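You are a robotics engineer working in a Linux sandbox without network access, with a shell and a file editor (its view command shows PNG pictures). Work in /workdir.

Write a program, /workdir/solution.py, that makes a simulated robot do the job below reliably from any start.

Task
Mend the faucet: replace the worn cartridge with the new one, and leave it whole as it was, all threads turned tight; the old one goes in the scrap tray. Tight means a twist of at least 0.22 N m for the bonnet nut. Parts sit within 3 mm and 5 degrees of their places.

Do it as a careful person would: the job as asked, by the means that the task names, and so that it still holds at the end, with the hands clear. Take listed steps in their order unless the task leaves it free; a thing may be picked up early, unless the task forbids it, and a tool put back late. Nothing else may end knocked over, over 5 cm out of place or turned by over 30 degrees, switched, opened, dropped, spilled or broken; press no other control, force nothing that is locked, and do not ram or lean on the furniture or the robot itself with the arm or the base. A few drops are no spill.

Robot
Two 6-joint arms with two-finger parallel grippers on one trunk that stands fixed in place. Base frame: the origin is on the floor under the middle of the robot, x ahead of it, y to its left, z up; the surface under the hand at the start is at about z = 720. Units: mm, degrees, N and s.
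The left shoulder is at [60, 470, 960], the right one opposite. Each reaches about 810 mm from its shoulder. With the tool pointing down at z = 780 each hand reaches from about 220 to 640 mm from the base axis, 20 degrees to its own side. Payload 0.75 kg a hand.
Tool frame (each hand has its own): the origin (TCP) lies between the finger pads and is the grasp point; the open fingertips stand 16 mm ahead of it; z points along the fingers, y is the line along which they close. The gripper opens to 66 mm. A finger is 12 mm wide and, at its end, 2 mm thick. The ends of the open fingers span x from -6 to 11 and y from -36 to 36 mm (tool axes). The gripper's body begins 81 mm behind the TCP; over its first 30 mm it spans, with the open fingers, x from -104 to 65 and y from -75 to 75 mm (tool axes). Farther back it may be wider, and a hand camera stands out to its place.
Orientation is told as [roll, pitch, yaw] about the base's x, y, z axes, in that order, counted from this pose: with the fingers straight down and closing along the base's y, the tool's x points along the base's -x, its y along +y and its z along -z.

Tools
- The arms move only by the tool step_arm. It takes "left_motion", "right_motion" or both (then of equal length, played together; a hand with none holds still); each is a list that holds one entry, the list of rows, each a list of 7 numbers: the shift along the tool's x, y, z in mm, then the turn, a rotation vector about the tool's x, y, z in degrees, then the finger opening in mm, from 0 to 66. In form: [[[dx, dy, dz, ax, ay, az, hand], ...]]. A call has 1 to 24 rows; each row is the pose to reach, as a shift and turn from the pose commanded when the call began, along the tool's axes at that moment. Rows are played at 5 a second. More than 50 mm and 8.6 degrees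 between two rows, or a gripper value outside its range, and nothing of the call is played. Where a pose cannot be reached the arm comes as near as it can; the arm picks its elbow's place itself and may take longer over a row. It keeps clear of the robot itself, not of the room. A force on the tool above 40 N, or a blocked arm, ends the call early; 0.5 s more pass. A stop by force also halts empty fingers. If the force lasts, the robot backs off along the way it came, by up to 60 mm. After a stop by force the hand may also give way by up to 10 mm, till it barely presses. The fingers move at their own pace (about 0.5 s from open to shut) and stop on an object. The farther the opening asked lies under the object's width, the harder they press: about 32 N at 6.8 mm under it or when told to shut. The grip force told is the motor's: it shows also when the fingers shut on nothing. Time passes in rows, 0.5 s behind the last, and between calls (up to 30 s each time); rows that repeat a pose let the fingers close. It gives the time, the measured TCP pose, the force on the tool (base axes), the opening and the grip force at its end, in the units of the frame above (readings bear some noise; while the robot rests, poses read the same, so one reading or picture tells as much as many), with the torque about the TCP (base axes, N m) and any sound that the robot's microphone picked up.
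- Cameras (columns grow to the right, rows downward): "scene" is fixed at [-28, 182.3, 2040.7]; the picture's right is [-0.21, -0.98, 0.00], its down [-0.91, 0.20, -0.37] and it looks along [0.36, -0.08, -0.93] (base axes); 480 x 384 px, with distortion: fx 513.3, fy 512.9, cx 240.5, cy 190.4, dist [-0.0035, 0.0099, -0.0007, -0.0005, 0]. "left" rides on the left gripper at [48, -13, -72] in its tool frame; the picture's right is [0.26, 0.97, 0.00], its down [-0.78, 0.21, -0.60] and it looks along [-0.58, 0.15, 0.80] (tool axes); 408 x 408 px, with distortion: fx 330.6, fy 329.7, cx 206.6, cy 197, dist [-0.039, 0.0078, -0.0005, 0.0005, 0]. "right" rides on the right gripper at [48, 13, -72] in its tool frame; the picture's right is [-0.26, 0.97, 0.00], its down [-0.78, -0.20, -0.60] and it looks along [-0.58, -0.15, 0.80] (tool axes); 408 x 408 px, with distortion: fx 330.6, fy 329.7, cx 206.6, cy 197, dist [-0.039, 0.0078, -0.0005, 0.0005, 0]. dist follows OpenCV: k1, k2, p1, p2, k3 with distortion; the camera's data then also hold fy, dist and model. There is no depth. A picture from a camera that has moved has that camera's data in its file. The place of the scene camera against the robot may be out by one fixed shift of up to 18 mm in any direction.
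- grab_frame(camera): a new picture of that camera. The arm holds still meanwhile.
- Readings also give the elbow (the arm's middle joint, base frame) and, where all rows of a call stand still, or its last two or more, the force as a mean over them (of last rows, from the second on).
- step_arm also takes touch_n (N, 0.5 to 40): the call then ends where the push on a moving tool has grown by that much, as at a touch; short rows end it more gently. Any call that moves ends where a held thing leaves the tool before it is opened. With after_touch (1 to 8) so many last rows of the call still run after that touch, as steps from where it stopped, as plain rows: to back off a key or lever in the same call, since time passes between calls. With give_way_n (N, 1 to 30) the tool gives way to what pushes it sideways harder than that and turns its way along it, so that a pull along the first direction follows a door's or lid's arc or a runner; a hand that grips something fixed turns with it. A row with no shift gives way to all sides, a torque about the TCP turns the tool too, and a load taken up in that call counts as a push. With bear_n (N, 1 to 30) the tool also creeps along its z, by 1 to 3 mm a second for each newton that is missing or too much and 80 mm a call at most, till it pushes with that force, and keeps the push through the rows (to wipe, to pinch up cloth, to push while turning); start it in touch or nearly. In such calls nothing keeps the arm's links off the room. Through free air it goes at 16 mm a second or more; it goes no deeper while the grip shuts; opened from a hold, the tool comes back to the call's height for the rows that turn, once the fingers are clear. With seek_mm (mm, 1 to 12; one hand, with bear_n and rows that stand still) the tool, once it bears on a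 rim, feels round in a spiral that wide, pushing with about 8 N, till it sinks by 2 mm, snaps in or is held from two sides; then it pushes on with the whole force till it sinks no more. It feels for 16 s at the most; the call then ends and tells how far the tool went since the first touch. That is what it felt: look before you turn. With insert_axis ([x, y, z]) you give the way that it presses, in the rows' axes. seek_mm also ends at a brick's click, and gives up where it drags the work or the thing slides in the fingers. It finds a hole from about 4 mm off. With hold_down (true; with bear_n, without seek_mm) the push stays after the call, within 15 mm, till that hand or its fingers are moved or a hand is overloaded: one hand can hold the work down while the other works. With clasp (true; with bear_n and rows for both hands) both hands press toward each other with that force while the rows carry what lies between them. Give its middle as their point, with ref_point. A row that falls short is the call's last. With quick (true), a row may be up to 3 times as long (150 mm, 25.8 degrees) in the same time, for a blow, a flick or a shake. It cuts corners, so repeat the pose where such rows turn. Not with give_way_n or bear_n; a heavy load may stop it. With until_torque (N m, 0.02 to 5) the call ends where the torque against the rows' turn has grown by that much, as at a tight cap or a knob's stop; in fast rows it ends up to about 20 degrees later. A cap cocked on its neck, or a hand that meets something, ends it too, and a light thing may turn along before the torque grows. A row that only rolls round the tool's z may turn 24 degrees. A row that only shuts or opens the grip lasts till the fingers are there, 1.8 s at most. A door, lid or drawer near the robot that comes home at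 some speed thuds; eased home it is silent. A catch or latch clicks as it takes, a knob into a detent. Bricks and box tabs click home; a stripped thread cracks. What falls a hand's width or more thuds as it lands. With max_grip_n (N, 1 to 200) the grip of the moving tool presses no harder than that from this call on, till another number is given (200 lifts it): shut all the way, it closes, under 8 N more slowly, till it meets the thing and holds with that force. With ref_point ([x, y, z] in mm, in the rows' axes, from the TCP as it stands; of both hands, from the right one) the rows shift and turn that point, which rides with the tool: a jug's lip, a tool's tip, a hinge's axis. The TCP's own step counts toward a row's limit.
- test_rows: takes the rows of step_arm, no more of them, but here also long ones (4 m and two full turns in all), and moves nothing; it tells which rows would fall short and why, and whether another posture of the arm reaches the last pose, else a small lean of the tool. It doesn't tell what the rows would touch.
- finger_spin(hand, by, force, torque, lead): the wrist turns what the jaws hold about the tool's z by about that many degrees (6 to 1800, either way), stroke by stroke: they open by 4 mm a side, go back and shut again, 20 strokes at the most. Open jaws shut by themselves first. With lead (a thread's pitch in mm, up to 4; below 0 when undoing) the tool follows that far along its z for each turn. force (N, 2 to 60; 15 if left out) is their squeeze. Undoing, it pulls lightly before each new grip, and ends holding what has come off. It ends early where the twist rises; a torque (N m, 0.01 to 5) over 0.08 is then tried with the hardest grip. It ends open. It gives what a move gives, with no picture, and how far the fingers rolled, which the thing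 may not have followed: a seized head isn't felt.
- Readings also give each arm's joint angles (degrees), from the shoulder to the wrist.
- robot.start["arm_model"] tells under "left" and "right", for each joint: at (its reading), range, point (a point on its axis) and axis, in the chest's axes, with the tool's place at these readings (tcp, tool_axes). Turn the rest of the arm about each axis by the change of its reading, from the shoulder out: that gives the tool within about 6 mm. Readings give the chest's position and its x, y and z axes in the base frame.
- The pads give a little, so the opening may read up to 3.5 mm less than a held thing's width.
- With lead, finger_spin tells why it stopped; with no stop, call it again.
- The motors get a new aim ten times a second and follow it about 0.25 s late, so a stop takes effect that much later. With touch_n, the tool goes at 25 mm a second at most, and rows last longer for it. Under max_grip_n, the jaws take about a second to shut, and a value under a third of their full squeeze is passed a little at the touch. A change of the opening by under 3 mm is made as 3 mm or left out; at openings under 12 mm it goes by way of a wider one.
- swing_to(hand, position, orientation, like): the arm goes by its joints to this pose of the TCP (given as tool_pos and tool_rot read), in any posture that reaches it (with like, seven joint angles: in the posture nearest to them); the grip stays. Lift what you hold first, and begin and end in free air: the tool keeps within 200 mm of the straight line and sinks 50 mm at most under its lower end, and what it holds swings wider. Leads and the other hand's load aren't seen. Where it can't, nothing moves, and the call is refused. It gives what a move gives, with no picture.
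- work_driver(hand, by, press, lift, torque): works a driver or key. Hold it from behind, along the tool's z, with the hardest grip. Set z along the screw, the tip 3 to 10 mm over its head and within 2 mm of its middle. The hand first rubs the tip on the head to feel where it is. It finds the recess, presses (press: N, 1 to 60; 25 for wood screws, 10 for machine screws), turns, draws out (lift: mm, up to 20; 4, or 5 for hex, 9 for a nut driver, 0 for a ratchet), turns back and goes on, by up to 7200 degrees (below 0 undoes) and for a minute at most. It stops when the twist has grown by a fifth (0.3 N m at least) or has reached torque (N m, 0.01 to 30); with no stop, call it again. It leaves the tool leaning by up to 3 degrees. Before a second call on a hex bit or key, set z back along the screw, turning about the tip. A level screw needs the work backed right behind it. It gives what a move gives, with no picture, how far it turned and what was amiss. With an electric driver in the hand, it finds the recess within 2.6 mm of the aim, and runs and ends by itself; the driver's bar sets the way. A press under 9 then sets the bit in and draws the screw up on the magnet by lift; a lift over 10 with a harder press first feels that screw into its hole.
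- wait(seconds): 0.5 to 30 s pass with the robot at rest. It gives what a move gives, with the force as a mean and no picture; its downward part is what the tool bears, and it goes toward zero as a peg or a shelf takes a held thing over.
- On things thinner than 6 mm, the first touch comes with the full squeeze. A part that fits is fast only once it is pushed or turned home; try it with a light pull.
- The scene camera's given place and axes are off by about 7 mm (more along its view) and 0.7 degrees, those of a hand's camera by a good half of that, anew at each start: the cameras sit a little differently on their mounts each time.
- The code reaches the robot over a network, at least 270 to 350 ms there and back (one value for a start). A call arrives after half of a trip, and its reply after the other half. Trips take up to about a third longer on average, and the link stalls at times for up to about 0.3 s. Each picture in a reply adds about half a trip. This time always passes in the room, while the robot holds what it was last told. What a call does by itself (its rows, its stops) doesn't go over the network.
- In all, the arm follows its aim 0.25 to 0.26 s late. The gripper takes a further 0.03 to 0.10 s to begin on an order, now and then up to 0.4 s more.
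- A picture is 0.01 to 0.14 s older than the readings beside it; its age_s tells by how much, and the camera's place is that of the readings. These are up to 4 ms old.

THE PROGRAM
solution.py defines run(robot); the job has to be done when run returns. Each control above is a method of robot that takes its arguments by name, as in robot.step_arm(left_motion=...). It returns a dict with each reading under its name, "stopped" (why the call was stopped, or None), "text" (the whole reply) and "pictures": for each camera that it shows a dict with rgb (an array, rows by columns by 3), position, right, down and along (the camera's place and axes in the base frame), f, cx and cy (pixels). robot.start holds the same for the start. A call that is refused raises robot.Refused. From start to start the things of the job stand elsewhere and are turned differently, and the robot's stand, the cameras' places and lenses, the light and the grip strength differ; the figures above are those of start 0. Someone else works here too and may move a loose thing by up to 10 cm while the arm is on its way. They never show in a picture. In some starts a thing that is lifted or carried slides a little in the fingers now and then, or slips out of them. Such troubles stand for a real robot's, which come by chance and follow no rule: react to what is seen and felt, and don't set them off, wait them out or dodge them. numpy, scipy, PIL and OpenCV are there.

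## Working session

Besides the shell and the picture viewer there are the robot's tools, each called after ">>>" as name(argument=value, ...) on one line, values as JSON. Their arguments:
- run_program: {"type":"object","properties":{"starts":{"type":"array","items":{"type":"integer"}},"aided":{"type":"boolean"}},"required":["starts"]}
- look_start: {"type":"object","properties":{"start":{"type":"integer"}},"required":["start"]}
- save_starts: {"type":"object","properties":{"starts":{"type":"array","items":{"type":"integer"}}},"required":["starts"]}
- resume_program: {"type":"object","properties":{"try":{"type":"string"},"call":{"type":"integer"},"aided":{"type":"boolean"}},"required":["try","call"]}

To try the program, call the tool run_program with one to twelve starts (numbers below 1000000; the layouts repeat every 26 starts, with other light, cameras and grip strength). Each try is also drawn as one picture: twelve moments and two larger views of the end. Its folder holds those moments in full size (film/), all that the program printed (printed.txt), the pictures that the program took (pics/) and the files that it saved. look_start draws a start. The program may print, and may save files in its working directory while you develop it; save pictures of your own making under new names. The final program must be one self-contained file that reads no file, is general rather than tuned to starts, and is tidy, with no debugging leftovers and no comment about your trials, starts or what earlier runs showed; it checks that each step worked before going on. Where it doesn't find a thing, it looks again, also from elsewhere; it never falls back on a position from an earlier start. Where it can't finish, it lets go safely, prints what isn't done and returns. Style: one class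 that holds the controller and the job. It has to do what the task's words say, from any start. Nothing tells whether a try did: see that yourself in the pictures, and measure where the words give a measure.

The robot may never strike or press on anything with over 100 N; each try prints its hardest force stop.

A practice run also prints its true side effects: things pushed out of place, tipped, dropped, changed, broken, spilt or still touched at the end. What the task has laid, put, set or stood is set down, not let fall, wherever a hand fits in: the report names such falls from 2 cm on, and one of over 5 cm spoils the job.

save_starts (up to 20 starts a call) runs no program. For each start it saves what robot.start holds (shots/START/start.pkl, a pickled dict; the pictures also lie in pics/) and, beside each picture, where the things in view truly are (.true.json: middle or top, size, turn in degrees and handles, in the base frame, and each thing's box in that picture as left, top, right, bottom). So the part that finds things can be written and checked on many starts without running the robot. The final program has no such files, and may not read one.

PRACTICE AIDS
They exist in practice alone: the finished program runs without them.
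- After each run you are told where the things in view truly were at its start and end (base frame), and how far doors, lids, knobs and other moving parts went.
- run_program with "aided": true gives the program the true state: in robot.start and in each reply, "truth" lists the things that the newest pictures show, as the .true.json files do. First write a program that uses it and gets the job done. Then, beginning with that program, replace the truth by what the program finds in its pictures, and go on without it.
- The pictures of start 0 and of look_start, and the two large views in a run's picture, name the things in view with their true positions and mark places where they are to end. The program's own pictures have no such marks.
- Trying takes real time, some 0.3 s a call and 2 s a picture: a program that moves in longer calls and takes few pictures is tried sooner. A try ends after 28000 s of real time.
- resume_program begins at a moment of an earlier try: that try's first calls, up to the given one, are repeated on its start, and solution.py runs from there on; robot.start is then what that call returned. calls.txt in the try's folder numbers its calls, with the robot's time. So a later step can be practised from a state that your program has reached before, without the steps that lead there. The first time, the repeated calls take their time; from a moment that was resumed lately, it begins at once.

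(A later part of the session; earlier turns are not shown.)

```bash
cd /workdir; cat src/p2.py src/p3.py
```

```text
def mask_fingers(view, tool, width):
    """Leave the hand's own fingers out of what is measured in a view."""
    ends = project(view, carry(tool, finger_shape(width)["lines"]))
    covered = np.zeros(view["free"].shape, np.uint8)
    for front, tip, back in ends.reshape(2, 3, 2, 2):
        far = [a + 700 * (b - a) / norm(b - a) for a, b in (front, back)]
        cv2.fillConvexPoly(covered, cv2.convexHull(np.int32([*far, front[0], *tip, back[0]])), 1)
    view["free"] *= 1 - cv2.dilate(covered, np.ones((7, 7)))


# ---------------------------------------------------------------- arms

def read_tool(reply, hand):
    turn = Rotation.from_euler("xyz", reply[hand + "_tool_rot"], degrees=True).as_rotvec(degrees=True)
    return pose(reply[hand + "_tool_pos"], turn) @ FINGERS_DOWN


def make_arm(start, hand):
    """An arm's build and state.

    q: its joints as read. aim: the pose its motors aim at. trim: how far the joints have lately
    fallen short. error: how its true build differs from the told one. hold: the held part's pose in the tool frame.
    """
    model, chest = start["arm_model"][hand], from_axes(start["chest position"], start["chest axes"])
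    axes = np.array(model["axis"])[JOINTS] @ chest[:3, :3].T
    points, zero = carry(chest, model["point"])[JOINTS], np.array(model["at"])[JOINTS]
    tool = read_tool(start, hand)
    return SimpleNamespace(
        hand=hand, axes=axes / norm(axes, 1)[:, None], points=points, shoulder=points[1], zero=zero,
        limits=np.array(model["range"])[JOINTS].T, home=chest @ from_axes(model["tcp"], model["tool_axes"]),
        mount=inverse(tool) @ camera_pose(start["pictures"][hand]), error=np.zeros(18), sightings=[],
        q=zero, aim=tool, anchored=False, trim=np.zeros(6), opening=OPEN, width=OPEN, held=None, hold=None)


def chain(arm, q):
    """The tool's pose as the motors tell it, its Jacobian (for degrees), and a point on each joint's axis."""
    frame, axes, points = np.eye(4), [], []
    for axis, point, angle in zip(arm.axes, arm.points, q - arm.zero):
        axes.append(frame[:3, :3] @ axis)
        points.append(frame[:3, :3] @ point + frame[:3, 3])
        turn = pose(turn=axis * angle)
        turn[:3, 3] = point - turn[:3, :3] @ point
        frame = frame @ turn
    tool = frame @ arm.home
    return tool, np.vstack([np.radians(np.cross(axes, tool[:3, 3] - points).T), np.transpose(axes)]), points


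def joint_step(arm, q, target, weights, damping):
    """The change of the joints that takes the told pose toward a target, each joint held back by its damping."""
    tool, jacobian, _ = chain(arm, q)
    scale = np.asarray(weights, float)[:, None]
    slopes = np.vstack([jacobian * scale, np.eye(6) * damping])
    return np.linalg.lstsq(slopes, np.r_[gap_to(tool, target) * weights, np.zeros(6)])[0]


def fused(arm, q, tool):
    """The joints that fit both their own readings and the reading of the tool's pose."""
    return q + joint_step(arm, q, tool, (4, 4, 4, 20, 20, 20), 28)


def solve(arm, target, q):
    """The joints near q at which the motors tell this pose."""
    for _ in range(30):
        step = joint_step(arm, q, target, np.ones(6), 0.01)
        q = q + step * min(1, 20 / (abs(step).max() + 1e-9))
        if abs(step).max() < 0.01:
            break
    return q


def foot(arm, error):
    return pose(arm.shoulder + error[6:9], error[9:12]) @ pose(-arm.shoulder)


def true_tool(arm, q=None, error=None):
    q, error = arm.q if q is None else q, arm.error if error is None else error
    return foot(arm, error) @ chain(arm, q + error[:6])[0]


def stretch(arm, tool):
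    return norm(carry(tool, (0, 0, -WRIST)) - carry(foot(arm, arm.error), arm.shoulder))


def joints_for(arm, tool, near=None):
    """The joints that truly bring the tool to this pose, elbow up, or None where it is out of reach."""
    if not 190 < stretch(arm, tool) < REACH + (0 if near is None else 6):
        return None
    target, fresh = inverse(foot(arm, arm.error)) @ tool, near is None
    if fresh:
        near = np.array([0.0, 25, 70, 0, 85, 0])
        a, b = (carry(p, (0, 0, -WRIST)) - arm.shoulder for p in (chain(arm, near)[0], target))
        near[0] = arm.axes[0, 2] * np.degrees(np.arctan2(a[0] * b[1] - a[1] * b[0], a[:2] @ b[:2]))
        last, jacobian, _ = chain(arm, near)
        near[5] = yaw_of(inverse(last) @ target) * np.sign(jacobian[3:, 5] @ last[:3, 2])
    q = solve(arm, target, near) - arm.error[:6]
    if fresh:
        q[5] = wrapped(q[5])
    room = np.minimum(q - arm.limits[0], arm.limits[1] - q)
    fine = room.min() > (7 if fresh else 0) and q[4] > 12 and norm(between(true_tool(arm, q), tool)) < 0.1
    return q if fine else None


def slack(arm, q, sense):
    """How far the aim must lie from the joints to move each one down (-1) or up (1), or to hold it still (0)."""
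    out = norm((carry(chain(arm, q)[0], (0, 0, -WRIST)) - arm.shoulder)[:2]) / 500
    sag = np.array([0, -1.55 * out, -0.33, 0, 0, 0])
    friction = np.array([0.18, 0.45 + 0.75 * out, 0.42, 0.17, 0.22, 0.2])
    return sag + sense * friction + arm.trim


def leading(arm, q, force):
    """The aim that takes the joints to q against a force from below, and whether the motors allow all of that lead."""
    tool, jacobian, _ = chain(arm, arm.q)
    for share in np.linspace(1, 0, 30):
        aim = q - np.degrees(jacobian[2]) * share * force / 1000 / STIFFNESS
        aim += slack(arm, q, np.clip((aim - arm.q) / 0.15, -1, 1))
        lead = between(tool, chain(arm, aim)[0])
        if norm(lead[:3]) < 80 and norm(lead[3:]) < 9.3:
            break
    return aim, share == 1


def eased(count):
    return (1 - np.cos(np.pi * np.arange(1, count + 1) / count)) / 2


def hand_points(hand, width):
    """Points on the fingers, the gripper's body, the camera and the wrist, in the tool frame."""
    fingers = [(x, side * y, z) for side in (-1, 1) for z in (16, 5, -10, -25, -40, -60)
               for x in (-2 - 0.36 * (16 - z), 3, 8 + 0.2 * (16 - z)) for y in (width / 2, width / 2 + 2 + 0.44 * (16 - z))]
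    body = [(x, y, z) for x in np.linspace(-104, 65, 10) for y in np.linspace(-75, 75, 9) for z in (-81, -111)]
    camera = [(48 + x, (-13 if hand == "left" else 13) + y, z)
              for x in (-15, 5, 25) for y in (-22, 0, 22) for z in (-60, -85)]
    wrist = [(x, y, z) for x in (-50, 0, 50) for y in (-50, 0, 50) for z in (-140, -170, -200)]
    return np.array(fingers + body + camera + wrist, float)


def arm_points(arm, q, extra):
    """Points on an arm from its elbow to the extra ones, which are given in the tool frame."""
    tool, elbow = true_tool(arm, q), chain(arm, q)[2][2]
    forearm = elbow + np.linspace(0, 1, 8)[:, None] * (carry(tool, (0, 0, -WRIST)) - elbow)
    return np.vstack([carry(tool, extra), forearm - 40 * UP])


def tipped(arm, tool, pivot, angle):
    """The tool's pose swung about a point, its wrist toward the arm's shoulder."""
    outward = np.r_[(pivot - arm.shoulder)[:2], 0]
    return pose(pivot, np.cross(outward / norm(outward), UP) * angle) @ pose(-pivot) @ tool


def lifted_joints(arm, q, height):
    """The joints with the tool raised to a height, and drawn in as far as the arm's length demands."""
    tool = true_tool(arm, q)
    if tool[2, 3] >= height:
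        return q
    tool[2, 3] = height
    while stretch(arm, tool) > REACH - 5:
        inward = (arm.shoulder - carry(tool, (0, 0, -WRIST)))[:2]
        tool[:2, 3] += 6 * inward / norm(inward)
    return joints_for(arm, tool, q)


def paced(arm, start, end, pace=1.0):
    """A smooth path from one set of joint angles to another, in rows that the robot takes."""
    step = between(chain(arm, start)[0], chain(arm, end)[0])
    length = max(norm(step[:3]) / 28, norm(step[3:]) / 5.2, abs(end - start).max() / 5.2) / pace
    stops = np.linspace(start, end, int(length / 17) + 2)
    count = max(2, int(length / (len(stops) - 1)) + 1)
    return [[a + (b - a) * t for t in eased(count)] for a, b in zip(stops, stops[1:])]


def sighting(view, fit, q):
    """What a calibration needs of a fit: the joints (None for the fingers), the pose as the camera saw it, its weight."""
    cov = 4 * fit["cov"] + np.diag(np.square([0.3, 0.3, 0.3, 0.1, 0.1, 0.1]))
    return q, inverse(view["camera"]) @ fit["pose"], inverse(np.linalg.cholesky(cov))


class FaucetRepair:
    """Drives the two arms, keeps track of where the things are, and does the job."""

    def __init__(self, robot):
        self.robot = robot
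        self.arms = [make_arm(robot.start, hand) for hand in HANDS]
        self.main = self.arms[0]
        self.places = dict(table=pose(TABLE * UP), trunk=ALONE)
        self.fitted = ["worn", "nut", "dome", "lever"]
        self.done = 0
        self.snaps = 0

    # ------------------------------------------------------------ motors

    def read(self, arm, reply):
        arm.q = fused(arm, np.array(reply[arm.hand + "_joint angles"], float)[JOINTS], read_tool(reply, arm.hand))
        arm.width = reply[arm.hand + "_width"]
        arm.twist = reply[arm.hand + "_moment"][2]

    def send(self, arm, rows, **options):
        """Play rows of steps from the present aim. Tells whether they ran to their end."""
        motion = [[[*map(float, row), float(arm.opening)] for row in rows]]
        reply = self.robot.step_arm(**{arm.hand + "_motion": motion}, **options)
        self.read(arm, reply)
        self.snaps += "heard: snap" in reply["text"]
        whole = not reply["stopped"] and "out of reach" not in reply["text"]
        arm.aim = nudged(arm.aim, rows[-1]) if whole else read_tool(reply, arm.hand)
        arm.anchored &= whole
        if arm.held and arm.width < 0.45 * PARTS[arm.held]["width"]:
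            self.lose(arm)
        return whole

    def lose(self, arm):
        name, arm.held = arm.held, None
        if name not in self.fitted:
            self.places[name] = upright((*true_tool(arm)[:2, 3], TABLE))
        raise RuntimeError("the %s has slipped out of the fingers" % NAMES[name])

    def aim_at(self, arm, path):
        """Give the motors these joint angles to aim at, one a row, with more rows where a step is too long."""
        aims = [arm.aim]
        for q in path:
            last = aims[-1]
            step = between(last, chain(arm, q)[0])
            count = int(max(norm(step[:3]) / 48, norm(step[3:]) / 8.4)) + 1
            aims += [nudged(last, step * k / count) for k in range(1, count + 1)]
        return all(self.send(arm, [between(arm.aim, aim) for aim in aims[k:k + 24]]) for k in range(1, len(aims), 24))

    def anchor(self, arm):
        """Make sure of what the motors aim at, which is unknown at first and after a stop."""
        if not arm.anchored:
            arm.trim = np.zeros(6)
            q = arm.q + slack(arm, arm.q, 0)
            aim = chain(arm, q)[0]
            turn = Rotation.from_matrix((aim @ FINGERS_DOWN)[:3, :3]).as_euler("xyz", degrees=True)
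            reply = self.robot.swing_to(hand=arm.hand, position=aim[:3, 3].tolist(), orientation=turn.tolist(),
                                        like=np.insert(q, 2, 0).tolist())
            self.read(arm, reply)
            arm.aim, arm.anchored = aim, True

    def follow(self, arm, path):
        """Move the joints along a path, leading each by its slack, and leave them resting in its middle."""
        sense, aims = np.zeros(6), []
        for before, q in zip([arm.q] + path, path):
            sense = np.clip(sense + (q - before) / 0.04, -1, 1)
            aims.append(q + slack(arm, q, sense))
        return self.aim_at(arm, aims + aims[-1:] * 2 + [path[-1] + slack(arm, path[-1], 0)])

    def settle(self, arm, tool, within):
        """Nudge the joints in free air till the tool is about that near to a pose, by the wrist if that will do."""
        weights = np.array([1, 1, 0.5, 1, 1, 1]) / within
        for _ in range(6):
            if abs(gap_to(true_tool(arm), tool) * weights).max() < 1:
                return
            for still in ([0, 1, 2], [1, 2], [2], []):
                damping = np.where(np.isin(range(6), still), 1e3, 0.1)
                target = chain(arm, arm.q)[0] @ inverse(true_tool(arm)) @ tool
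                goal = arm.q + joint_step(arm, arm.q, target, weights * (2, 2, 1, 1, 1, 1), damping)
                if abs(gap_to(true_tool(arm, goal), tool) * weights).max() < 0.7:
                    break
            moved = abs(goal - arm.q) > 0.04
            self.follow(arm, [goal])
            arm.trim += 0.5 * moved * np.clip(goal - arm.q, -0.5, 0.5)

    def glide(self, arm, tool):
        """Move the tool along a straight line to a pose."""
        start = true_tool(arm)
        step = between(start, tool)
        path = [arm.q]
        for t in eased(int(max(norm(step[:3]) / 12, norm(step[3:]) / 4)) + 2):
            path.append(joints_for(arm, nudged(start, step * t), path[-1]))
            if path[-1] is None:
                raise RuntimeError("a straight move runs out of reach")
        return self.follow(arm, path[1:])

    def bear(self, arm, tool, most):
        """Work straight down to a pose, pushing harder while something resists. Gives the way that is left."""
        force, stalls, left, snaps = 0.0, 0, true_tool(arm)[2, 3] - tool[2, 3], self.snaps
        for _ in range(60):
            q = joints_for(arm, raised(tool, max(left - 4, 0)), arm.q)
            if q is None or left < 1 or stalls > 1 + most / 12 or self.snaps > snaps:
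                break
            aim, full = leading(arm, q, force)
            if not self.aim_at(arm, [aim] * 2):
                force = most = 0.85 * force
            before, left = left, true_tool(arm)[2, 3] - tool[2, 3]
            self.note = (force, full)
            if before - left > 0.9:
                stalls = 0
            elif force >= most or not full:
                stalls += 1
            else:
                force = min(most, force + 1.5 + force / 5)
        self.relax(arm)
        return left

    def draw(self, arm, height, hauls):
        """Pull straight up by a height, setting the hand upright between hauls. Tells whether it gets there."""
        start = true_tool(arm)
        for _ in range(hauls):
            gap, going = np.zeros(6), True
            while going and gap[2] < height and norm(gap[3:5]) < 2.4:
                going = self.send(arm, [between(arm.aim, raised(arm.aim, way)) for way in (2.5, 5)])
                going &= arm.aim[2, 3] - chain(arm, arm.q)[0][2, 3] < 72
                gap = gap_to(start, true_tool(arm))
            self.relax(arm)
            self.anchor(arm)
            if gap[2] >= height:
                return True
            self.glide(arm, raised(start, gap[2]))
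        return False

    def relax(self, arm):
        self.aim_at(arm, [arm.q + slack(arm, arm.q, 0)])

    def roll(self, arm, angle, rate, **options):
        """Turn the tool about its own axis, clockwise from above, by so many degrees a row."""
        count = int(abs(angle) / rate) + 1
        return self.send(arm, [(0, 0, 0, 0, 0, angle * k / count) for k in range(1, count + 1)], **options)

    def set_jaws(self, arm, opening, **options):
        arm.opening = opening
        self.send(arm, [np.zeros(6)] * 2, **options)

    def grip(self, arm, name):
        """Shut the jaws on a part and make sure that they have it."""
        self.set_jaws(arm, 0)
        if not -4.5 < arm.width - PARTS[name]["width"] < 2.5:
            raise RuntimeError("the fingers have missed the " + NAMES[name])
        arm.held, arm.hold = name, inverse(true_tool(arm)) @ self.places[name]
        arm.hold[1, 3] = 0

    def let_go(self, arm):
        if arm.held and arm.held not in self.fitted:
            self.places[arm.held] = true_tool(arm) @ arm.hold
        arm.held = None
        self.set_jaws(arm, OPEN)

    # ------------------------------------------------------------ keeping clear

    def solids(self, *but):
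        """(shape, pose) of the things that stand about."""
        gone = but + tuple(arm.held for arm in self.arms)
        return [(SHAPES[name], place) for name, place in self.places.items() if name not in gone]

    def clear(self, arm, path, margins, load=None, but=()):
        """Whether the arm keeps these margins to all things at these joint angles. load: (part, its pose in the tool)."""
        load = load or (arm.held and (arm.held, arm.hold))
        extra = hand_points(arm.hand, OPEN)
        if load:
            extra = np.vstack([extra, carry(load[1], outline(SHAPES[load[0]], UP)[0][::3])])
        points = np.array([arm_points(arm, q, extra) for q in path])
        skin = -np.reshape(margins, (-1, 1))
        return not any(inside(shape, carry(inverse(place), points), skin - shape.get("berth", 0)).any()
                       for shape, place in self.solids(*but))

    def route(self, arm, goal):
        """The lowest way for the joints to the goal that clears all things, as its corners."""
        near = norm(gap_to(true_tool(arm), true_tool(arm, goal))[:2]) < 40
        for margin, height in itertools.product((22, 12, 4), (0,) * int(near) + (890, 930, 970, 1010, 1050, 1090, 1130)):
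            corners = [arm.q, lifted_joints(arm, arm.q, height), lifted_joints(arm, goal, height), goal]
            if any(q is None for q in corners):
                continue
            path = [q for a, b in zip(corners, corners[1:]) for leg in paced(arm, a, b, 0.5) for q in leg]
            spots = np.array([true_tool(arm, q)[:3, 3] for q in path])
            gaps = [spots - end for end in (spots[0], spots[-1])]
            margins = np.min([np.minimum(0.4 * abs(gap[:, 2]), 6) + 0.3 * norm(gap[:, :2], 1) for gap in gaps], 0)
            if spots[:, 2].min() > min(spots[0, 2], spots[-1, 2]) - 8 and self.clear(arm, path, margins.clip(0, margin)):
                return corners
        raise RuntimeError("there is no clear way for the %s arm" % arm.hand)

    def travel(self, arm, goal):
        """Take the arm to these joint angles, over whatever stands in the way, with the other one drawn back."""
        for other in self.arms:
            if other is not arm and not np.allclose(goal, self.berth(arm)):
                self.park(other)
        for pace in (1, 0.5, 0.3):
            self.anchor(arm)
            arm.trim = np.zeros(6)
            corners = self.route(arm, goal)
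            legs = [leg for a, b in zip(corners, corners[1:]) if a is not b for leg in paced(arm, a, b, pace)]
            if all(self.follow(arm, leg) for leg in legs):
                return
        raise RuntimeError("the %s arm is stopped on its way" % arm.hand)

    def berth(self, arm):
        """The joints that draw an arm back in front of its shoulder, out of the way and out of the picture."""
        return joints_for(arm, upright(arm.shoulder + (200, 0.05 * arm.shoulder[1], 100)) @ FINGERS_DOWN)

    def park(self, arm):
        if abs(self.berth(arm) - arm.q).max() > 8:
            self.travel(arm, self.berth(arm))

    # ------------------------------------------------------------ seeing

    def scene(self):
        picture = self.robot.grab_frame(camera="scene")["pictures"]["scene"]
        return make_view(picture, camera_pose(picture))

    def look(self, arm, fingers=False):
        """A view from a hand's camera. It can also serve to measure where the camera sits on the hand."""
        picture = self.robot.grab_frame(camera=arm.hand)["pictures"][arm.hand]
        arm.q = fused(arm, arm.q, camera_pose(picture) @ inverse(arm.mount))
        tool = true_tool(arm)
        view = make_view(picture, tool @ nudged(arm.mount, arm.error[12:]))
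        if fingers:
            fit = locate(view, [(finger_shape(arm.width), np.eye(4))], tool, np.array([4, 4, 5, .4, .4, .4]), 28, 40)
            if fit["support"] > 0.5:
                tool = fit["pose"]
                arm.sightings.append(sighting(view, fit, None))
        mask_fingers(view, tool, arm.width)
        return view

    def face(self, arm, point, distance, side, lean=0):
        """Bring a hand's camera to where it sees a point from a distance and a side. Tells whether it can."""
        spot, outward = carry(arm.mount, np.array([0, -0.25, 0.97]) * distance), point - arm.shoulder
        tool = upright(point, np.degrees(np.arctan2(outward[1], outward[0])) + side) @ FINGERS_DOWN @ pose(-spot)
        for angle in range(lean, 61, 5):
            q = joints_for(arm, tipped(arm, tool, point, angle))
            if q is not None and self.clear(arm, [q], 25):
                self.travel(arm, q)
                return True
        return False
```

```bash
cd /workdir; cat src/p4.py src/p5.py
```

```text
    def seat(self, name):
        return raised(self.places["faucet"], PARTS[name]["seat"])

    def put_faucet(self, place):
        self.places["faucet"] = place
        self.places.update({name: self.seat(name) for name in self.fitted})

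    def calibrate(self, arm, free=False):
        """Find the arm's errors from all its sightings. The faucet's place is found with them if it is free."""
        def faucet(values):
            return self.places["faucet"] @ upright((*values[:2], RIM), values[2])

        def misfit(values):
            error = values[:18]
            mount = nudged(arm.mount, error[12:])
            parts = [error / ARM_ERROR, values[18:] / (40 if free else 0.01)]
            for q, seen, weight in arm.sightings:
                wanted = ALONE if q is None else inverse(true_tool(arm, q, error)) @ faucet(values[18:])
                off = weight @ between(mount @ seen, wanted)
                parts.append(off / (1 + off @ off / 400) ** 0.25)
            return np.concatenate(parts)

        values = least_squares(misfit, np.r_[arm.error, 0, 0, 0], x_scale=np.r_[ARM_ERROR, 3, 3, 1]).x
        arm.error = values[:18]
        if free:
            self.put_faucet(raised(faucet(values[18:]), -RIM))

    def sight_faucet(self, arm, view):
        """Find the faucet in a view by the lever's dots and its outline, and note it for the arm's calibration."""
        group = [(SHAPES["faucet"], pose(-RIM * UP))]
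        group += [(SHAPES[name], pose((PARTS[name]["seat"] - RIM) * UP)) for name in self.fitted if name != "nut"]
        blockers = [(SHAPES["nut"], self.seat("nut"))] if self.fitted[-1:] == ["nut"] else []
        known = sum(q is not None for q, _, _ in arm.sightings)
        guesses = [raised(self.places["faucet"], RIM)] if known else []
        if "lever" in self.fitted:
            top = PARTS["lever"]["seat"]
            guesses += [raised(lever, RIM - top) for lever in lever_dots(view, TABLE + top + 28.8)[:2]]
        for guess in guesses:
            spread = np.array([8, 8, 8, 3.5, 3.5, 4])
            fit = locate(view, group, guess, spread / (1 + known), 16, 400 // (1 + known), blockers)
            if fit["support"] > 0.45 and fit["shown"] > 0.4:
                fit = refine(view, group, fit["pose"], fit["pose"], 3 * spread, blockers)
                arm.sightings.append(sighting(view, fit, arm.q))
                return fit["pose"]
        return None

    def learn_arm(self, arm, views):
        """Look at the faucet from several sides to learn how the arm and its camera are truly built."""
        seen = 0
        for view in views:
            if self.face(arm, self.places["faucet"][:3, 3] + RIM * UP, *view):
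                if self.sight_faucet(arm, self.look(arm, fingers=True)) is not None:
                    self.calibrate(arm, arm is self.main)
                    seen += 1
        if seen < 2 or all(q is not None for q, _, _ in arm.sightings):
            raise RuntimeError("the %s hand's camera does not see enough of the faucet" % arm.hand)

    def find_faucet(self, scene):
        """Look from high up where the scene suggests the faucet, till a hand's camera sees it."""
        guesses = [place for _, place in faucet_guesses(scene)
                   if min(norm((place[:3, 3] - arm.shoulder)[:2]) for arm in self.arms) < REACH + 40]
        for place, (distance, side) in itertools.product(guesses, ((280, 0), (300, 60), (300, -60))):
            self.put_faucet(place)
            self.main = arm = min(self.arms, key=lambda arm: norm(place[:3, 3] - arm.shoulder))
            if self.face(arm, place[:3, 3] + RIM * UP, distance, side):
                rim = self.sight_faucet(arm, self.look(arm, fingers=True))
                if rim is not None:
                    self.put_faucet(upright((*rim[:2, 3], TABLE), yaw_of(rim)))
                    self.calibrate(arm, True)
                    return
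        raise RuntimeError("the faucet is not to be seen")

    def survey(self):
        """Find the things, and calibrate both arms on the faucet."""
        for arm in self.arms:
            self.park(arm)
        scene = self.scene()
        self.find_faucet(scene)
        score, leaflet = leaflet_guess(scene, self.places["faucet"])
        if score > 0.4:
            self.places["leaflet"] = leaflet
        self.places.update(tray=tray_guess(scene)[1], new=tinted_spots(scene, "blue", TABLE + 25)[0][1])
        self.learn_arm(self.main, ((220, 80), (220, -80), (260, 0, 20), (190, 0)))
        helper, = (arm for arm in self.arms if arm is not self.main)
        self.learn_arm(helper, ((260, 0, 20), (220, 70, 20), (220, -70, 20), (200, 0, 20)))

    def sight(self, arm, name):
        """Look for a loose thing from where the arm is, and note its place. Tells whether it is seen."""
        view, expected = self.look(arm), self.places[name]
        blockers = [(SHAPES[other], self.places[other]) for other in ["faucet", *self.fitted]]
        if arm.held:
            blockers.append((SHAPES[arm.held], true_tool(arm) @ arm.hold))
        spread = (6, 6, 1.5, 0.5, 0.5, PARTS[name]["vague"] if name in PARTS else 5)
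        fit = find_part(view, name, upright((*expected[:2, 3], TABLE), yaw_of(expected)), spread, 20, blockers)
        if fit is None or fit["support"] < 0.6:
            fits = [find_part(view, name, guess, spread, 12, blockers)
                    for guess in standing_guesses(view, name, expected[:2, 3], blockers)]
            fit = max(filter(None, fits + [fit]), key=lambda fit: fit["support"], default=None)
        if fit:
            self.places[name] = upright(fit["pose"][:3, 3], yaw_of(fit["pose"]))
        return fit is not None

    def find(self, arm, name):
        """Look for a loose thing from where the arm is, then from higher up and from other sides."""
        if self.sight(arm, name):
            return
        for distance, side in ((300, 0), (340, 80), (340, -80)):
            if self.face(arm, self.places[name][:3, 3], distance, side) and self.sight(arm, name):
                return
        raise RuntimeError("the %s is not to be seen" % NAMES[name])

    def check_hold(self, arm):
        """See how the held part lies in the fingers, since it may have slid in them."""
        view, group = self.look(arm), [(SHAPES[arm.held], arm.hold)]
        tool = true_tool(arm)
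        for slide, spread in itertools.product((0, 9, 18), ((2, 0.8, 4, 1.5, 4, 2), (5, 1, 6, 3, 14, 5))):
            fit = locate(view, group, raised(tool, -slide), np.array(spread), 20, 80)
            if fit["support"] > 0.55 and fit["shown"] > 0.3:
                arm.hold = inverse(tool) @ fit["pose"] @ arm.hold
                return
        raise RuntimeError("the %s is not seen in the fingers" % NAMES[arm.held])

    def gauge(self, view, name):
        """Note how far a view shows a part of the faucet to stand above its seat, and give that height."""
        seat = upright(self.seat(name)[:3, 3], yaw_of(self.places[name]))
        blockers = [(SHAPES[other], self.places[other]) for other in ["faucet", *self.fitted] if other != name]
        spread = np.array([0.6, 0.6, 8, 1, 1, PARTS[name]["vague"] if name in ROUND else 2])
        fits = [locate(view, [(SHAPES[name], ALONE)], raised(seat, height), spread, 12, 24, blockers)
                for height in np.arange(0, PARTS[name]["entry"] + 1, 10)]
        fit = max(fits, key=lambda fit: fit["support"] - 0.1 * norm((fit["pose"] - seat)[:2, 3]))
        if fit["support"] < 0.45:
            raise RuntimeError("the %s is not seen on the faucet" % NAMES[name])
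        height = fit["pose"][2, 3] - seat[2, 3]
        self.places[name] = raised(seat, height if height > 3 else 0)
        return height

    # ------------------------------------------------------------ planning

    def stance(self, arm, name, place, hold, loaded):
        """The joints for hovering over a part's place, or None if the hand can't get down there with this hold."""
        tool, on_faucet = place @ inverse(hold), place[2, 3] > TABLE + 80
        path = [joints_for(arm, tool)]
        for height in (10, 30, 50):
            path.append(None if path[-1] is None else joints_for(arm, raised(tool, height), path[-1]))
        if path[-1] is None:
            return None
        but = (name, "faucet", *self.fitted) if on_faucet else (name, "table")
        if not self.clear(arm, path, 7, (name, hold) if loaded else None, but):
            return None
        if on_faucet:
            return joints_for(arm, raised(tool, headroom(name)), path[-1])
        return path[-1]

    def free_spots(self, name, room):
        """Spots on the table near the faucet that have this much room all round."""
        spots = carry(self.places["faucet"], [(x, y, 0) for x in range(-175, 176, 25) for y in range(-425, 426, 25)])
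        for shape, place in self.solids(name, "table"):
            columns = carry(inverse(place), spots[:, None] + np.outer((10, 40, 80, 160, 240), UP))
            spots = spots[~inside(shape, columns, -room).any(1)]
        return spots

    def resting_spots(self, arm, name):
        """Where an arm may lay a part aside, the handiest spot first, sparing those that both arms reach."""
        spots = self.free_spots(name, 55)
        out = [norm((spots - each.shoulder)[:, :2], 1) for each in sorted(self.arms, key=lambda each: each is not arm)]
        cost = 0.5 * norm(spots - self.places["faucet"][:3, 3], 1) + 2 * abs(out[0] - 400).clip(90) + 3 * (720 - out[1]).clip(0)
        cost += 2 * (330 - spots[:, 0]).clip(0)
        for room in (70, 85, 100, 115):
            cost += 30 * ~(spots[:, None] == self.free_spots(name, room)).all(2).any(1)
        return spots[np.argsort(cost)]

    def goals(self, arm, name, goal, hold):
        """The poses at which a part would be where it should, the best first."""
        turns = (0, 30, -30, 60, -60, 90, -90, 120, -120, 150, -150, 180)
        if goal == "faucet":
            return [self.seat(name) @ pose(turn=(yaw_of(FINGERS_DOWN @ hold) + 180 + turn) * UP) for turn in turns
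                    ] if name in ROUND else [self.seat(name)]
        if goal == "tray":
            spots = carry(self.places["tray"], [(x, y, 4) for y in (0, -12, 12) for x in (0, -26, 26)])
        elif goal == "table":
            spots = self.resting_spots(arm, name)
        else:
            return [upright((*goal[:2], TABLE), goal[2])]
        poses = []
        for spot in spots[:40]:
            outward = np.degrees(np.arctan2(*(spot - arm.shoulder)[1::-1]))
            poses += [upright(spot, outward + yaw_of(FINGERS_DOWN @ hold) + turn) for turn in turns]
        return poses

    def landing(self, arm, name, goal, hold):
        """(pose, joints for hovering) at which an arm can put a part held like this, or None."""
        for place in self.goals(arm, name, goal, hold):
            hover = self.stance(arm, name, place, hold, True)
            if hover is not None:
                return place, hover
        return None

    def direct_way(self, name, start, goal):
        """(arm, tool pose, joints for hovering) with which one arm takes a part from a pose to its goal, or None."""
        if name in ROUND:
            start = upright(start[:3, 3], yaw_of(self.places["faucet"]))
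        exact = start[2, 3] > TABLE + 80 or goal == "faucet"
        arms = [self.main] if exact else sorted(self.arms, key=lambda arm: norm(start[:3, 3] - arm.shoulder))
        for grasp, arm in itertools.product(grasps(name, exact), arms):
            hover = self.stance(arm, name, start, inverse(grasp), False)
            if hover is not None and self.landing(arm, name, goal, inverse(grasp)):
                return arm, start @ grasp, hover
        return None

    def plan(self, name, goal):
        """(arm, tool pose, joints for hovering, where to put it) for the next move of a part toward its goal."""
        start = self.places[name]
        way = self.direct_way(name, start, goal)
        if way:
            return (*way, goal)
        spots = self.free_spots(name, 48) if self.direct_way(name, start, "table") else np.zeros((0, 3))
        shared = np.max([norm(spots - arm.shoulder, 1) for arm in self.arms], 0) + 2 * (290 - spots[:, 0]).clip(0)
        for spot, yaw in itertools.product(spots[np.argsort(shared)][:30], range(0, 360, 45)):
            way = self.direct_way(name, upright(spot, yaw), goal) and self.direct_way(name, start, (*spot[:2], yaw))
            if way:
                return (*way, (*spot[:2], yaw))
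        raise RuntimeError("neither arm can bring the %s to the %s" % (NAMES[name], goal))

    # ------------------------------------------------------------ handling

    def resight(self, arm, name):
        """Add a look at the faucet from where the arm is to its calibration, and see how its top part sits."""
        view = self.look(arm, fingers=True)
        if self.gauge(view, name) < 3 and self.sight_faucet(arm, view) is not None:
            self.calibrate(arm, arm is self.main)

    def reach(self, arm, tool):
        """Bring the hand straight down to a pose."""
        self.glide(arm, raised(tool, 22))
        self.settle(arm, raised(tool, 22), 2)
        self.glide(arm, tool)
        self.settle(arm, tool, 1)

    def rise(self, arm, height):
        """Take the hand straight up, as far as the arm's length allows."""
        self.anchor(arm)
        for way in range(height, 0, -5):
            tool = raised(true_tool(arm), way)
            if joints_for(arm, tool, arm.q) is not None:
                self.glide(arm, tool)
                return

    def approach(self, name, goal):
        """Hover over a part with the arm and turn of the hand that suit its goal, wherever it is by now."""
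        for _ in range(6):
            arm, tool, hover, target = self.plan(name, goal)
            self.travel(arm, hover)
            expected = self.places[name]
            if name in self.fitted:
                self.resight(arm, name)
            else:
                self.find(arm, name)
            gap = gap_to(expected, self.places[name]) * (1, 1, 1, 1, 1, name not in ROUND)
            if norm(gap) < 6 and abs(arm.q - hover).max() < 3:
                return arm, pose(self.places[name][:3, 3], gap[3:]) @ pose(-expected[:3, 3]) @ tool, target
        raise RuntimeError("the %s does not stay where it is seen" % NAMES[name])

    def pick(self, name, goal):
        """Take a part off the faucet or the table. Gives the arm and where it is to put the part."""
        arm, tool, target = self.approach(name, goal)
        self.reach(arm, tool)
        if name == "nut" and name in self.fitted:
            self.unscrew(arm, tool)
        else:
            self.grip(arm, name)
        if name in self.fitted:
            off = raised(tool, self.seat(name)[2, 3] - self.places[name][2, 3] + PARTS[name]["entry"] + 4)
            if not self.draw(arm, off[2, 3] - true_tool(arm)[2, 3], 1 if name == "nut" else 6):
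                raise RuntimeError("the %s does not come off" % NAMES[name])
            self.fitted.remove(name)
            self.glide(arm, raised(off, headroom(name) - PARTS[name]["entry"] - 4))
        else:
            self.rise(arm, 30)
        self.check_hold(arm)
        return arm, target

    def hover_for(self, arm, goal):
        """Carry the held part to above its goal and check the hold. Gives the pose that the part is to have."""
        for _ in range(3):
            landing = self.landing(arm, arm.held, goal, arm.hold)
            if landing is None:
                raise RuntimeError("the %s can't be put in place as it is held" % NAMES[arm.held])
            hold = arm.hold
            self.travel(arm, landing[1])
            self.check_hold(arm)
            if norm(between(hold, arm.hold)) < 6:
                break
        return landing[0]

    def set_down(self, arm, place):
        """Lower the held part till it rests at a place, let go and draw back."""
        tool = place @ inverse(arm.hold)
        self.glide(arm, raised(tool, 8))
        self.bear(arm, raised(tool, -20), 3)
        self.let_go(arm)
        self.rise(arm, 50)

    def put(self, arm, goal):
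        """Set the held part down on the table or in the tray, and see that it is there."""
        name, place = arm.held, self.hover_for(arm, goal)
        if goal == "tray":
            self.find(arm, "tray")
            place = self.hover_for(arm, goal)
        self.set_down(arm, place)
        self.find(arm, name)
        if goal == "tray" and (abs(carry(inverse(self.places["tray"]), self.places[name][:3, 3])[:2]) > (52, 37)).any():
            raise RuntimeError("the %s is not in the tray" % NAMES[name])

    def enter(self, arm, place):
        """Feel for the opening with light pecks, each a little to another side. Gives the tool's pose at the seat."""
        entry = PARTS[arm.held]["entry"]
        for ring, angle in [(0, 0)] + [(ring, angle) for ring in (1.2, 2.4) for angle in (0, 120, 240, 60, 180, 300)]:
            tool = pose(carry(upright((0, 0, 0), angle), (ring, 0, 0))) @ place @ inverse(arm.hold)
            self.glide(arm, raised(tool, entry + 5))
            self.settle(arm, raised(tool, entry + 5), 0.6)
            if self.bear(arm, raised(tool, entry - 8), 4) < 3.5:
                return tool
            self.glide(arm, raised(tool, entry + 8))
            self.check_hold(arm)
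        raise RuntimeError("the %s does not find its way in" % NAMES[arm.held])

    def press_home(self, arm, name):
        """Press on a part of the faucet with the fingertips."""
        height, opening = PARTS[name]["top"]
        tool = upright(self.seat(name)[:3, 3] + (height + 16) * UP, yaw_of(true_tool(arm) @ FINGERS_DOWN)) @ FINGERS_DOWN
        over = raised(tool, self.places[name][2, 3] - self.seat(name)[2, 3] + 7)
        self.glide(arm, raised(over, 12))
        self.set_jaws(arm, opening)
        self.glide(arm, over)
        self.settle(arm, over, 0.8)
        self.bear(arm, raised(tool, -5), 30)
        self.rise(arm, 25)
        self.set_jaws(arm, OPEN)

    def fit(self, arm):
        """Put the held part on its seat in the faucet, and see that it sits there."""
        name, snaps, place = arm.held, self.snaps, self.hover_for(arm, "faucet")
        tool = self.enter(arm, place)
        self.fitted.append(name)
        self.places[name] = place
        self.bear(arm, raised(tool, -8), 3 if name == "nut" else 24)
        self.let_go(arm)
        if name == "nut":
            self.tighten(arm, upright(place[:3, 3] + PARTS[name]["grip"] * UP, yaw_of(tool @ FINGERS_DOWN)) @ FINGERS_DOWN)
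        self.rise(arm, 45)
        for presses in range(3):
            if presses:
                self.press_home(arm, name)
            if self.gauge(self.look(arm), name) < 2.5 and (presses or self.snaps > snaps or name not in SNAPPING):
                return
            if name == "nut":
                break
        raise RuntimeError("the %s does not go home" % NAMES[name])

    # ------------------------------------------------------------ the nut

    def sweep(self, arm, tool):
        """How far the hand can roll from a pose round the nut, back and clockwise."""
        q, ends = joints_for(arm, tool, arm.q), []
        for way in (-1, 1):
            angle, step = 0, np.eye(6)[5] * np.sign(arm.axes[5] @ arm.home[:3, 2])
            while abs((q + step * (angle + 10 * way))[5]) < 160 and self.clear(
                    arm, [q + step * (angle + 10 * way)], 10, but=("faucet", *self.fitted)):
                angle += 10 * way
            ends.append(angle)
        return ends

    def regrip(self, arm, tool, angle):
        """Let go of the nut, roll the open hand to an angle, and take the nut again."""
        if arm.held:
            self.let_go(arm)
        rolled = tool @ pose(turn=angle * UP)
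        q = joints_for(arm, tool, arm.q if abs(between(true_tool(arm), tool)[5]) < 90 else None)
        self.roll(arm, (q[5] - arm.q[5]) * np.sign(arm.axes[5] @ arm.home[:3, 2]) + angle, 20)
        self.settle(arm, rolled, 1)
        self.grip(arm, "nut")

    def unscrew(self, arm, tool):
        """Turn the nut back stroke by stroke till it is off its thread; end holding it."""
        tool = raised(tool, 1)
        back, forth = self.sweep(arm, tool)
        for _ in range(0, 1260, min(forth - back, 330)):
            self.regrip(arm, tool, forth)
            self.roll(arm, -min(forth - back, 330), 14)
        self.regrip(arm, tool, 0)

    def nip_up(self, arm):
        """Turn the nut on by small steps while it resists. Tells whether it is tight by then."""
        readings = []
        for _ in range(16):
            self.roll(arm, 1.5, 2)
            readings.append(arm.twist)
            if min(readings[-2:]) > TIGHT or (len(readings) > 3 and max(readings[-3:]) < 0.17):
                break
        return min(readings[-2:]) > TIGHT

    def tighten(self, arm, tool):
        """Turn the nut down stroke by stroke till it is tight."""
        tool = raised(tool, 1)
        back, forth = self.sweep(arm, tool)
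        turned = 0
        while turned < 2200:
            self.regrip(arm, tool, back)
            start = arm.q[5]
            while (stroke := min(forth - back - 15 - abs(arm.q[5] - start), 70)) > 10 and turned < 2200:
                before = arm.q[5]
                free = self.roll(arm, stroke, 7 if turned < 700 else 3, until_torque=0.14) and arm.twist < 0.2
                if not free and self.nip_up(arm):
                    self.let_go(arm)
                    return
                turned += max(abs(arm.q[5] - before), 20)
        raise RuntimeError("the bonnet nut does not come tight")

    # ------------------------------------------------------------ the job

    def free_hands(self):
        """After a mishap: set down what a hand still carries, open the hands and draw them back."""
        for arm in self.arms:
            if arm.held and arm.held not in self.fitted:
                self.rise(arm, 25)
                place, hover = self.landing(arm, arm.held, "table", arm.hold) or (None, None)
                if place is None:
                    raise RuntimeError("there is no place to set the %s down" % NAMES[arm.held])
                self.travel(arm, hover)
                self.set_down(arm, place)
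            elif true_tool(arm)[2, 3] < TABLE + 220 or arm.opening < OPEN:
                self.let_go(arm)
                self.rise(arm, 45)

    def bring(self, name, goal):
        """Get a part to its goal, by way of the table where one grip won't do, and anew after a mishap."""
        upset = False
        for _ in range(9):
            try:
                if upset:
                    self.free_hands()
                upset = False
                arm, target = self.pick(name, goal)
                if target == "faucet":
                    self.fit(arm)
                else:
                    self.put(arm, target)
                if target == goal:
                    return
            except (RuntimeError, self.robot.Refused) as mishap:
                print("Trying again:", mishap)
                upset = True
        raise RuntimeError("the %s does not get to the %s" % (NAMES[name], goal))
```

```bash
cd /workdir; cat dev/x4.py dev/hy.py dev/hx.py dev/build.py dev/ed.py dev/lg.py; cat dev/tp.py; ls dev runs | head -150
```

```text
exec(open('/workdir/dev/hy.py').read())
def run(robot):
    J,r,resumed=begin(robot)
    trace(J,r,'bear draw grip check_hold sight gauge plan enter sweep nip_up press_home free_hands'.split()); record(J,r)
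    try:
        if not resumed: J.survey()
        while J.done<len(STEPS):
            save(J,r,STEPS[J.done]); J.bring(*STEPS[J.done]); J.done+=1
        for arm in J.arms: J.park(arm)
    except Exception: traceback.print_exc(file=sys.stdout)
    pickle.dump(r.log,open('log.pkl','wb')); pickle.dump(r.views,open('views.pkl','wb'))
    print('.'*1500)
exec(open('/workdir/dev/hx.py').read())
import os,copy,traceback
def trace(J,r,names,verbose=()):
    def wrap(k):
        f=getattr(J,k)
        def g(*a,**kw):
            n0=r.n; t0=time.process_time(); arm=next((x for x in a if isinstance(x,SimpleNamespace)),None)
            try: o=f(*a,**kw)
            except RuntimeError as e:
                print('%4d-%d %s RAISES %s'%(n0,r.n,k,e)); raise
            s=''
            if k=='bear': s='most %.0f used %.1f %s left %.1f'%(a[2],*getattr(J,'note',(0,0)),o)+' off %s'%gap_to(a[1],true_tool(arm))
            if k=='settle': s='off %s'%gap_to(a[1],true_tool(arm))
            if k in('grip',): s='w %.1f hold %s'%(arm.width,between(FINGERS_DOWN,arm.hold))
            if k=='check_hold': s='w %.1f hold %s'%(arm.width,between(FINGERS_DOWN,arm.hold))+cmp(r,arm.held,true_tool(arm)@arm.hold)
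            if k=='sight': s='%s %s'%(a[1],o)+cmp(r,a[1],J.places[a[1]])
            if k=='calibrate': s='%s n=%d F %s %.1f'%(arm.error,len(arm.sightings),J.places['faucet'][:2,3],yaw_of(J.places['faucet']))
            if k=='sight_faucet': s='none' if o is None else str(gap_to(raised(J.places['faucet'],RIM),o))
            if k=='roll': s='%.0f %s q6 %.1f twist %.2f'%(a[1],o,arm.q[5],arm.twist)
            if k=='plan': s='%s %s tool %s tilt %.0f -> %s'%(a,o[0].hand,o[1][:3,3],tilt_of(o[1]@FINGERS_DOWN),o[3] if isinstance(o[3],str) else np.array(o[3]))
            if k=='nip_up': s='%s twist %.2f'%(o,arm.twist)
            if k in('sweep',): s=str(o)
            if k=='gauge': s='%s %.1f'%(a[1],o)+cmp(r,a[1],J.places[a[1]])
            if k=='draw': s='%.0f %s'%(a[1],o)
            if k=='travel': s=str(true_tool(arm)[:3,3])
            print('%4d-%d t%.0f %s %s %s'%(n0,r.n,r.t,k,arm.hand[0] if arm else '',s))
            return o
        setattr(J,k,g)
    for k in names: wrap(k)
MID=dict(lever=(30.5,0,19),dome=(0,0,16),nut=(0,0,11.2),worn=(1.45,0,38.3),new=(1.45,0,38.3),tray=(0,0,14))
def cmp(r,name,place):
    t=r.truth.get(name)
    if not t or r.when.get(name)!=r.n: return ''
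    return ' | est-true %s yaw %.0f/%.0f tilt %.0f/%.0f'%(carry(place,MID[name])-t['centre'],yaw_of(place),wrapped(t['yaw']-90),tilt_of(place),t['tilt'])
def save(J,r,tag):
    d={k:v for k,v in J.__dict__.items() if k!='robot' and not callable(v)}
    pickle.dump(d,open('state%d.pkl'%r.n,'wb')); print('=== state',r.n,tag)
def begin(robot):
    if len(robot.start.get('pictures',{}))==3:
        r=Spy(robot); return FaucetRepair(r),r,False
    tr,n=open('/workdir/dev/resume.txt').read().split()
    r=Spy(robot,int(n)); J=FaucetRepair.__new__(FaucetRepair); J.__dict__.update(pickle.load(open('/workdir/runs/%s/state%s.pkl'%(tr,n),'rb'))); J.robot=r
    return J,r,True
def shot(J,r,name):
    J.look(J.main); t=r.truth.get(name); print('   TRUTH',name,t and (t['centre'],t['yaw'],t['tilt'],t['foot_top_z']),r.when.get(name)==r.n)

def record(J,r):
    J_look=J.look; r.views=[]
    def look(arm,fingers=False):
        v=J_look(arm,fingers); import inspect
        pic={k:x for k,x in r.last['pictures'][arm.hand].items() if k!='rgb'}
        r.views.append(dict(n=r.n,pic=pic,camera=v['camera'],tool=true_tool(arm),width=arm.width,hand=arm.hand,held=arm.held,hold=arm.hold,places=dict(J.places),fitted=list(J.fitted),
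            caller=[f.function for f in inspect.stack(0)[1:6] if f.function!='g'],truth={k:t for k,t in r.truth.items() if r.when[k]==r.n}))
        return v
    J.look=look
import pickle,time,sys
np.set_printoptions(precision=2,suppress=True,linewidth=220,floatmode='fixed',sign=' ')
class Spy:
    def __init__(s,robot,n=0): s.r=robot; s.n=n; s.log=[]; s.start=robot.start; s.Refused=robot.Refused; s.last=robot.start; s.t=0; s.truth={}; s.when={}; s.take(robot.start)
    def take(s,o):
        s.t=o.get('t',s.t)
        for t in o.get('truth',[]):
            if 'centre' in t: k=t['name'].split()[{'n':0,'w':0}.get(t['name'][0],-1)]; s.truth[k]=t; s.when[k]=s.n
    def __getattr__(s,k):
        def f(**kw):
            o=getattr(s.r,k)(**kw); s.n+=1; s.last=o; s.take(o)
            s.log.append((s.n,k,kw,{a:b for a,b in o.items() if a!='pictures'}))
            l=[l for l in o['text'].split('\n') if not l.startswith(('left_','right_','chest','t:','Picture','picture')) and 'joints allow' not in l and 'stops so far' not in l and l.strip()]
            if k!='grab_frame' and (l or o['stopped']): print('   >>',s.n,k,o['stopped'],l)
            return o
        return f
import sys,glob
src=''.join(open(f).read() for f in sorted(glob.glob('/workdir/src/p*.py')))
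open('/workdir/dev/prog.py','w').write(src)
if len(sys.argv)>1: src+='\n'+open('/workdir/dev/'+sys.argv[1]).read()
open('/workdir/solution.py','w').write(src)
def sub(f,a,b):
    s=open(f).read(); assert s.count(a)==1,(f,a,s.count(a)); open(f,'w').write(s.replace(a,b))
def cut(f,a,b,new):
    s=open(f).read(); i=s.index(a); j=s.index(b,i) if b else len(s); open(f,'w').write(s[:i]+new+s[j:])
p1,p2,p3,p4,p5=['/workdir/src/p%d.py'%i for i in range(1,6)]
import sys,glob,pickle,numpy as np
np.set_printoptions(precision=1,suppress=True,linewidth=220,floatmode='fixed',sign=' ')
run=[r for r in glob.glob('/workdir/runs/%03d_*'%int(sys.argv[1])) if len(sys.argv)<5 or r.endswith('start'+sys.argv[4])][0]
a,b=int(sys.argv[2]),int(sys.argv[3])
for n,k,kw,o in pickle.load(open(run+'/log.pkl','rb')):
    if a<=n<=b and k!='grab_frame':
        h=kw.get('hand') or ('left' if 'left_motion' in kw else 'right')
        m=kw.get(h+'_motion'); 
        print(n,'t%.1f'%o['t'],k[:5],h[0],(len(m[0]),np.array(m[0][-1])) if m else '','p',np.array(o[h+'_tool_pos']),'r',np.array(o[h+'_tool_rot']),'F',np.array(o[h+'_ft_force']),'Mz %.2f'%o[h+'_moment'][2],'w',o[h+'_width'],(o['stopped'] or '')[:50])
# offline planning test on all layouts
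from ds import *
class R: pass
for s in (map(int,sys.argv[1:]) if len(sys.argv)>1 else range(26)):
    d=data(s); r=R(); r.start=d.st; J=FaucetRepair(r)
    for a,b in zip(J.arms,d.arms): a.error=b.error; a.q=J.berth(a)
    J.put_faucet(d.faucet); J.main=min(J.arms,key=lambda a:norm(a.shoulder-d.faucet[:3,3]))
    v=make_view(d.scene,camera_pose(d.scene)); J.places['leaflet']=leaflet_guess(v,d.faucet)[1]
    J.places['tray']=upright((*d.truth['tray']['centre'][:2],720),d.truth['tray']['yaw'])
    t=d.truth['new']; J.places['new']=upright((*t['centre'][:2],720),t['yaw']+90)
    out=[]; t0=time.time()
    try:
      for name,goal in [("lever","table"),("dome","table"),("nut","table"),("worn","tray"),("new","faucet"),("nut","faucet"),("dome","faucet"),("lever","faucet")]:
        for k in range(4):
            arm,tool,hover,target=J.plan(name,goal); hold=inverse(tool)@J.places[name]
            place,h2=J.landing(arm,name,target,hold)
            arm.q=hover
            if name in J.fitted: J.fitted.remove(name)
            arm.held,arm.hold=name,hold
            J.route(arm,h2); arm.held=None; arm.q=h2
            J.places[name]=place
            if target=='faucet': J.fitted.append(name)
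            out.append('%s/%s%s%s'%(name,arm.hand[0],'' if tilt_of(tool@FINGERS_DOWN)<1 else '~%d'%round(tilt_of(tool@FINGERS_DOWN)),'' if target=='faucet' else np.int32(carry(inverse(d.faucet),place[:3,3])[:2])))
            if target==goal: break
    except RuntimeError as e: out.append('FAIL '+str(e))
    print(s,'%.1fs'%(time.time()-t0),*out,flush=True)
dev:
__pycache__
a1.py
a10.py
a11.py
a12.py
a13.py
a14.py
a2.py
a3.py
a4.py
a5.py
a6.py
a7.py
a8.py
a9.py
ba.py
ba4.pkl
build.py
c4.py
ds.py
e1.py
e10.py
e11.py
e12.py
e2.py
e3.py
e4.py
e5.py
e6.py
e7.py
e8.py
e9.py
ed.py
ef.py
g1.npy
g1.py
g2.py
hx.py
hy.py
kin.py
lg.py
lib0.py
prog.py
resume.txt
sh.py
sm.py
t1.py
t2.py
t3.py
t4.py
t5.py
t6.py
t7.py
t8.py
tp.py
vz.py
x1.py
x2.py
x3.py
x4.py
x5.py

runs:
003_start4
004_start4
005_start4
006_start4
007_start4
008_start4
009_start4
010_start4
011_start4
012_start4
013_start4
013_start9
014_start4
015_start4
015_start9
016_start9
017_start9
018_start0
018_start1
018_start2
018_start3
019_start10
019_start11
019_start12
019_start13
019_start14
019_start4
019_start5
019_start6
019_start7
019_start8
019_start9
020_start15
020_start16
020_start17
020_start18
020_start19
020_start20
020_start21
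020_start22
020_start23
020_start24
020_start25
021_start4
022_start4
023_start4
024_start4
025_start4
026_start4
027_start0
027_start1
027_start2
027_start3
027_start5
027_start6
028_start1
029_start1
030_start1
031_start0
031_start1
031_start2
031_start3
031_start6
031_start7
```

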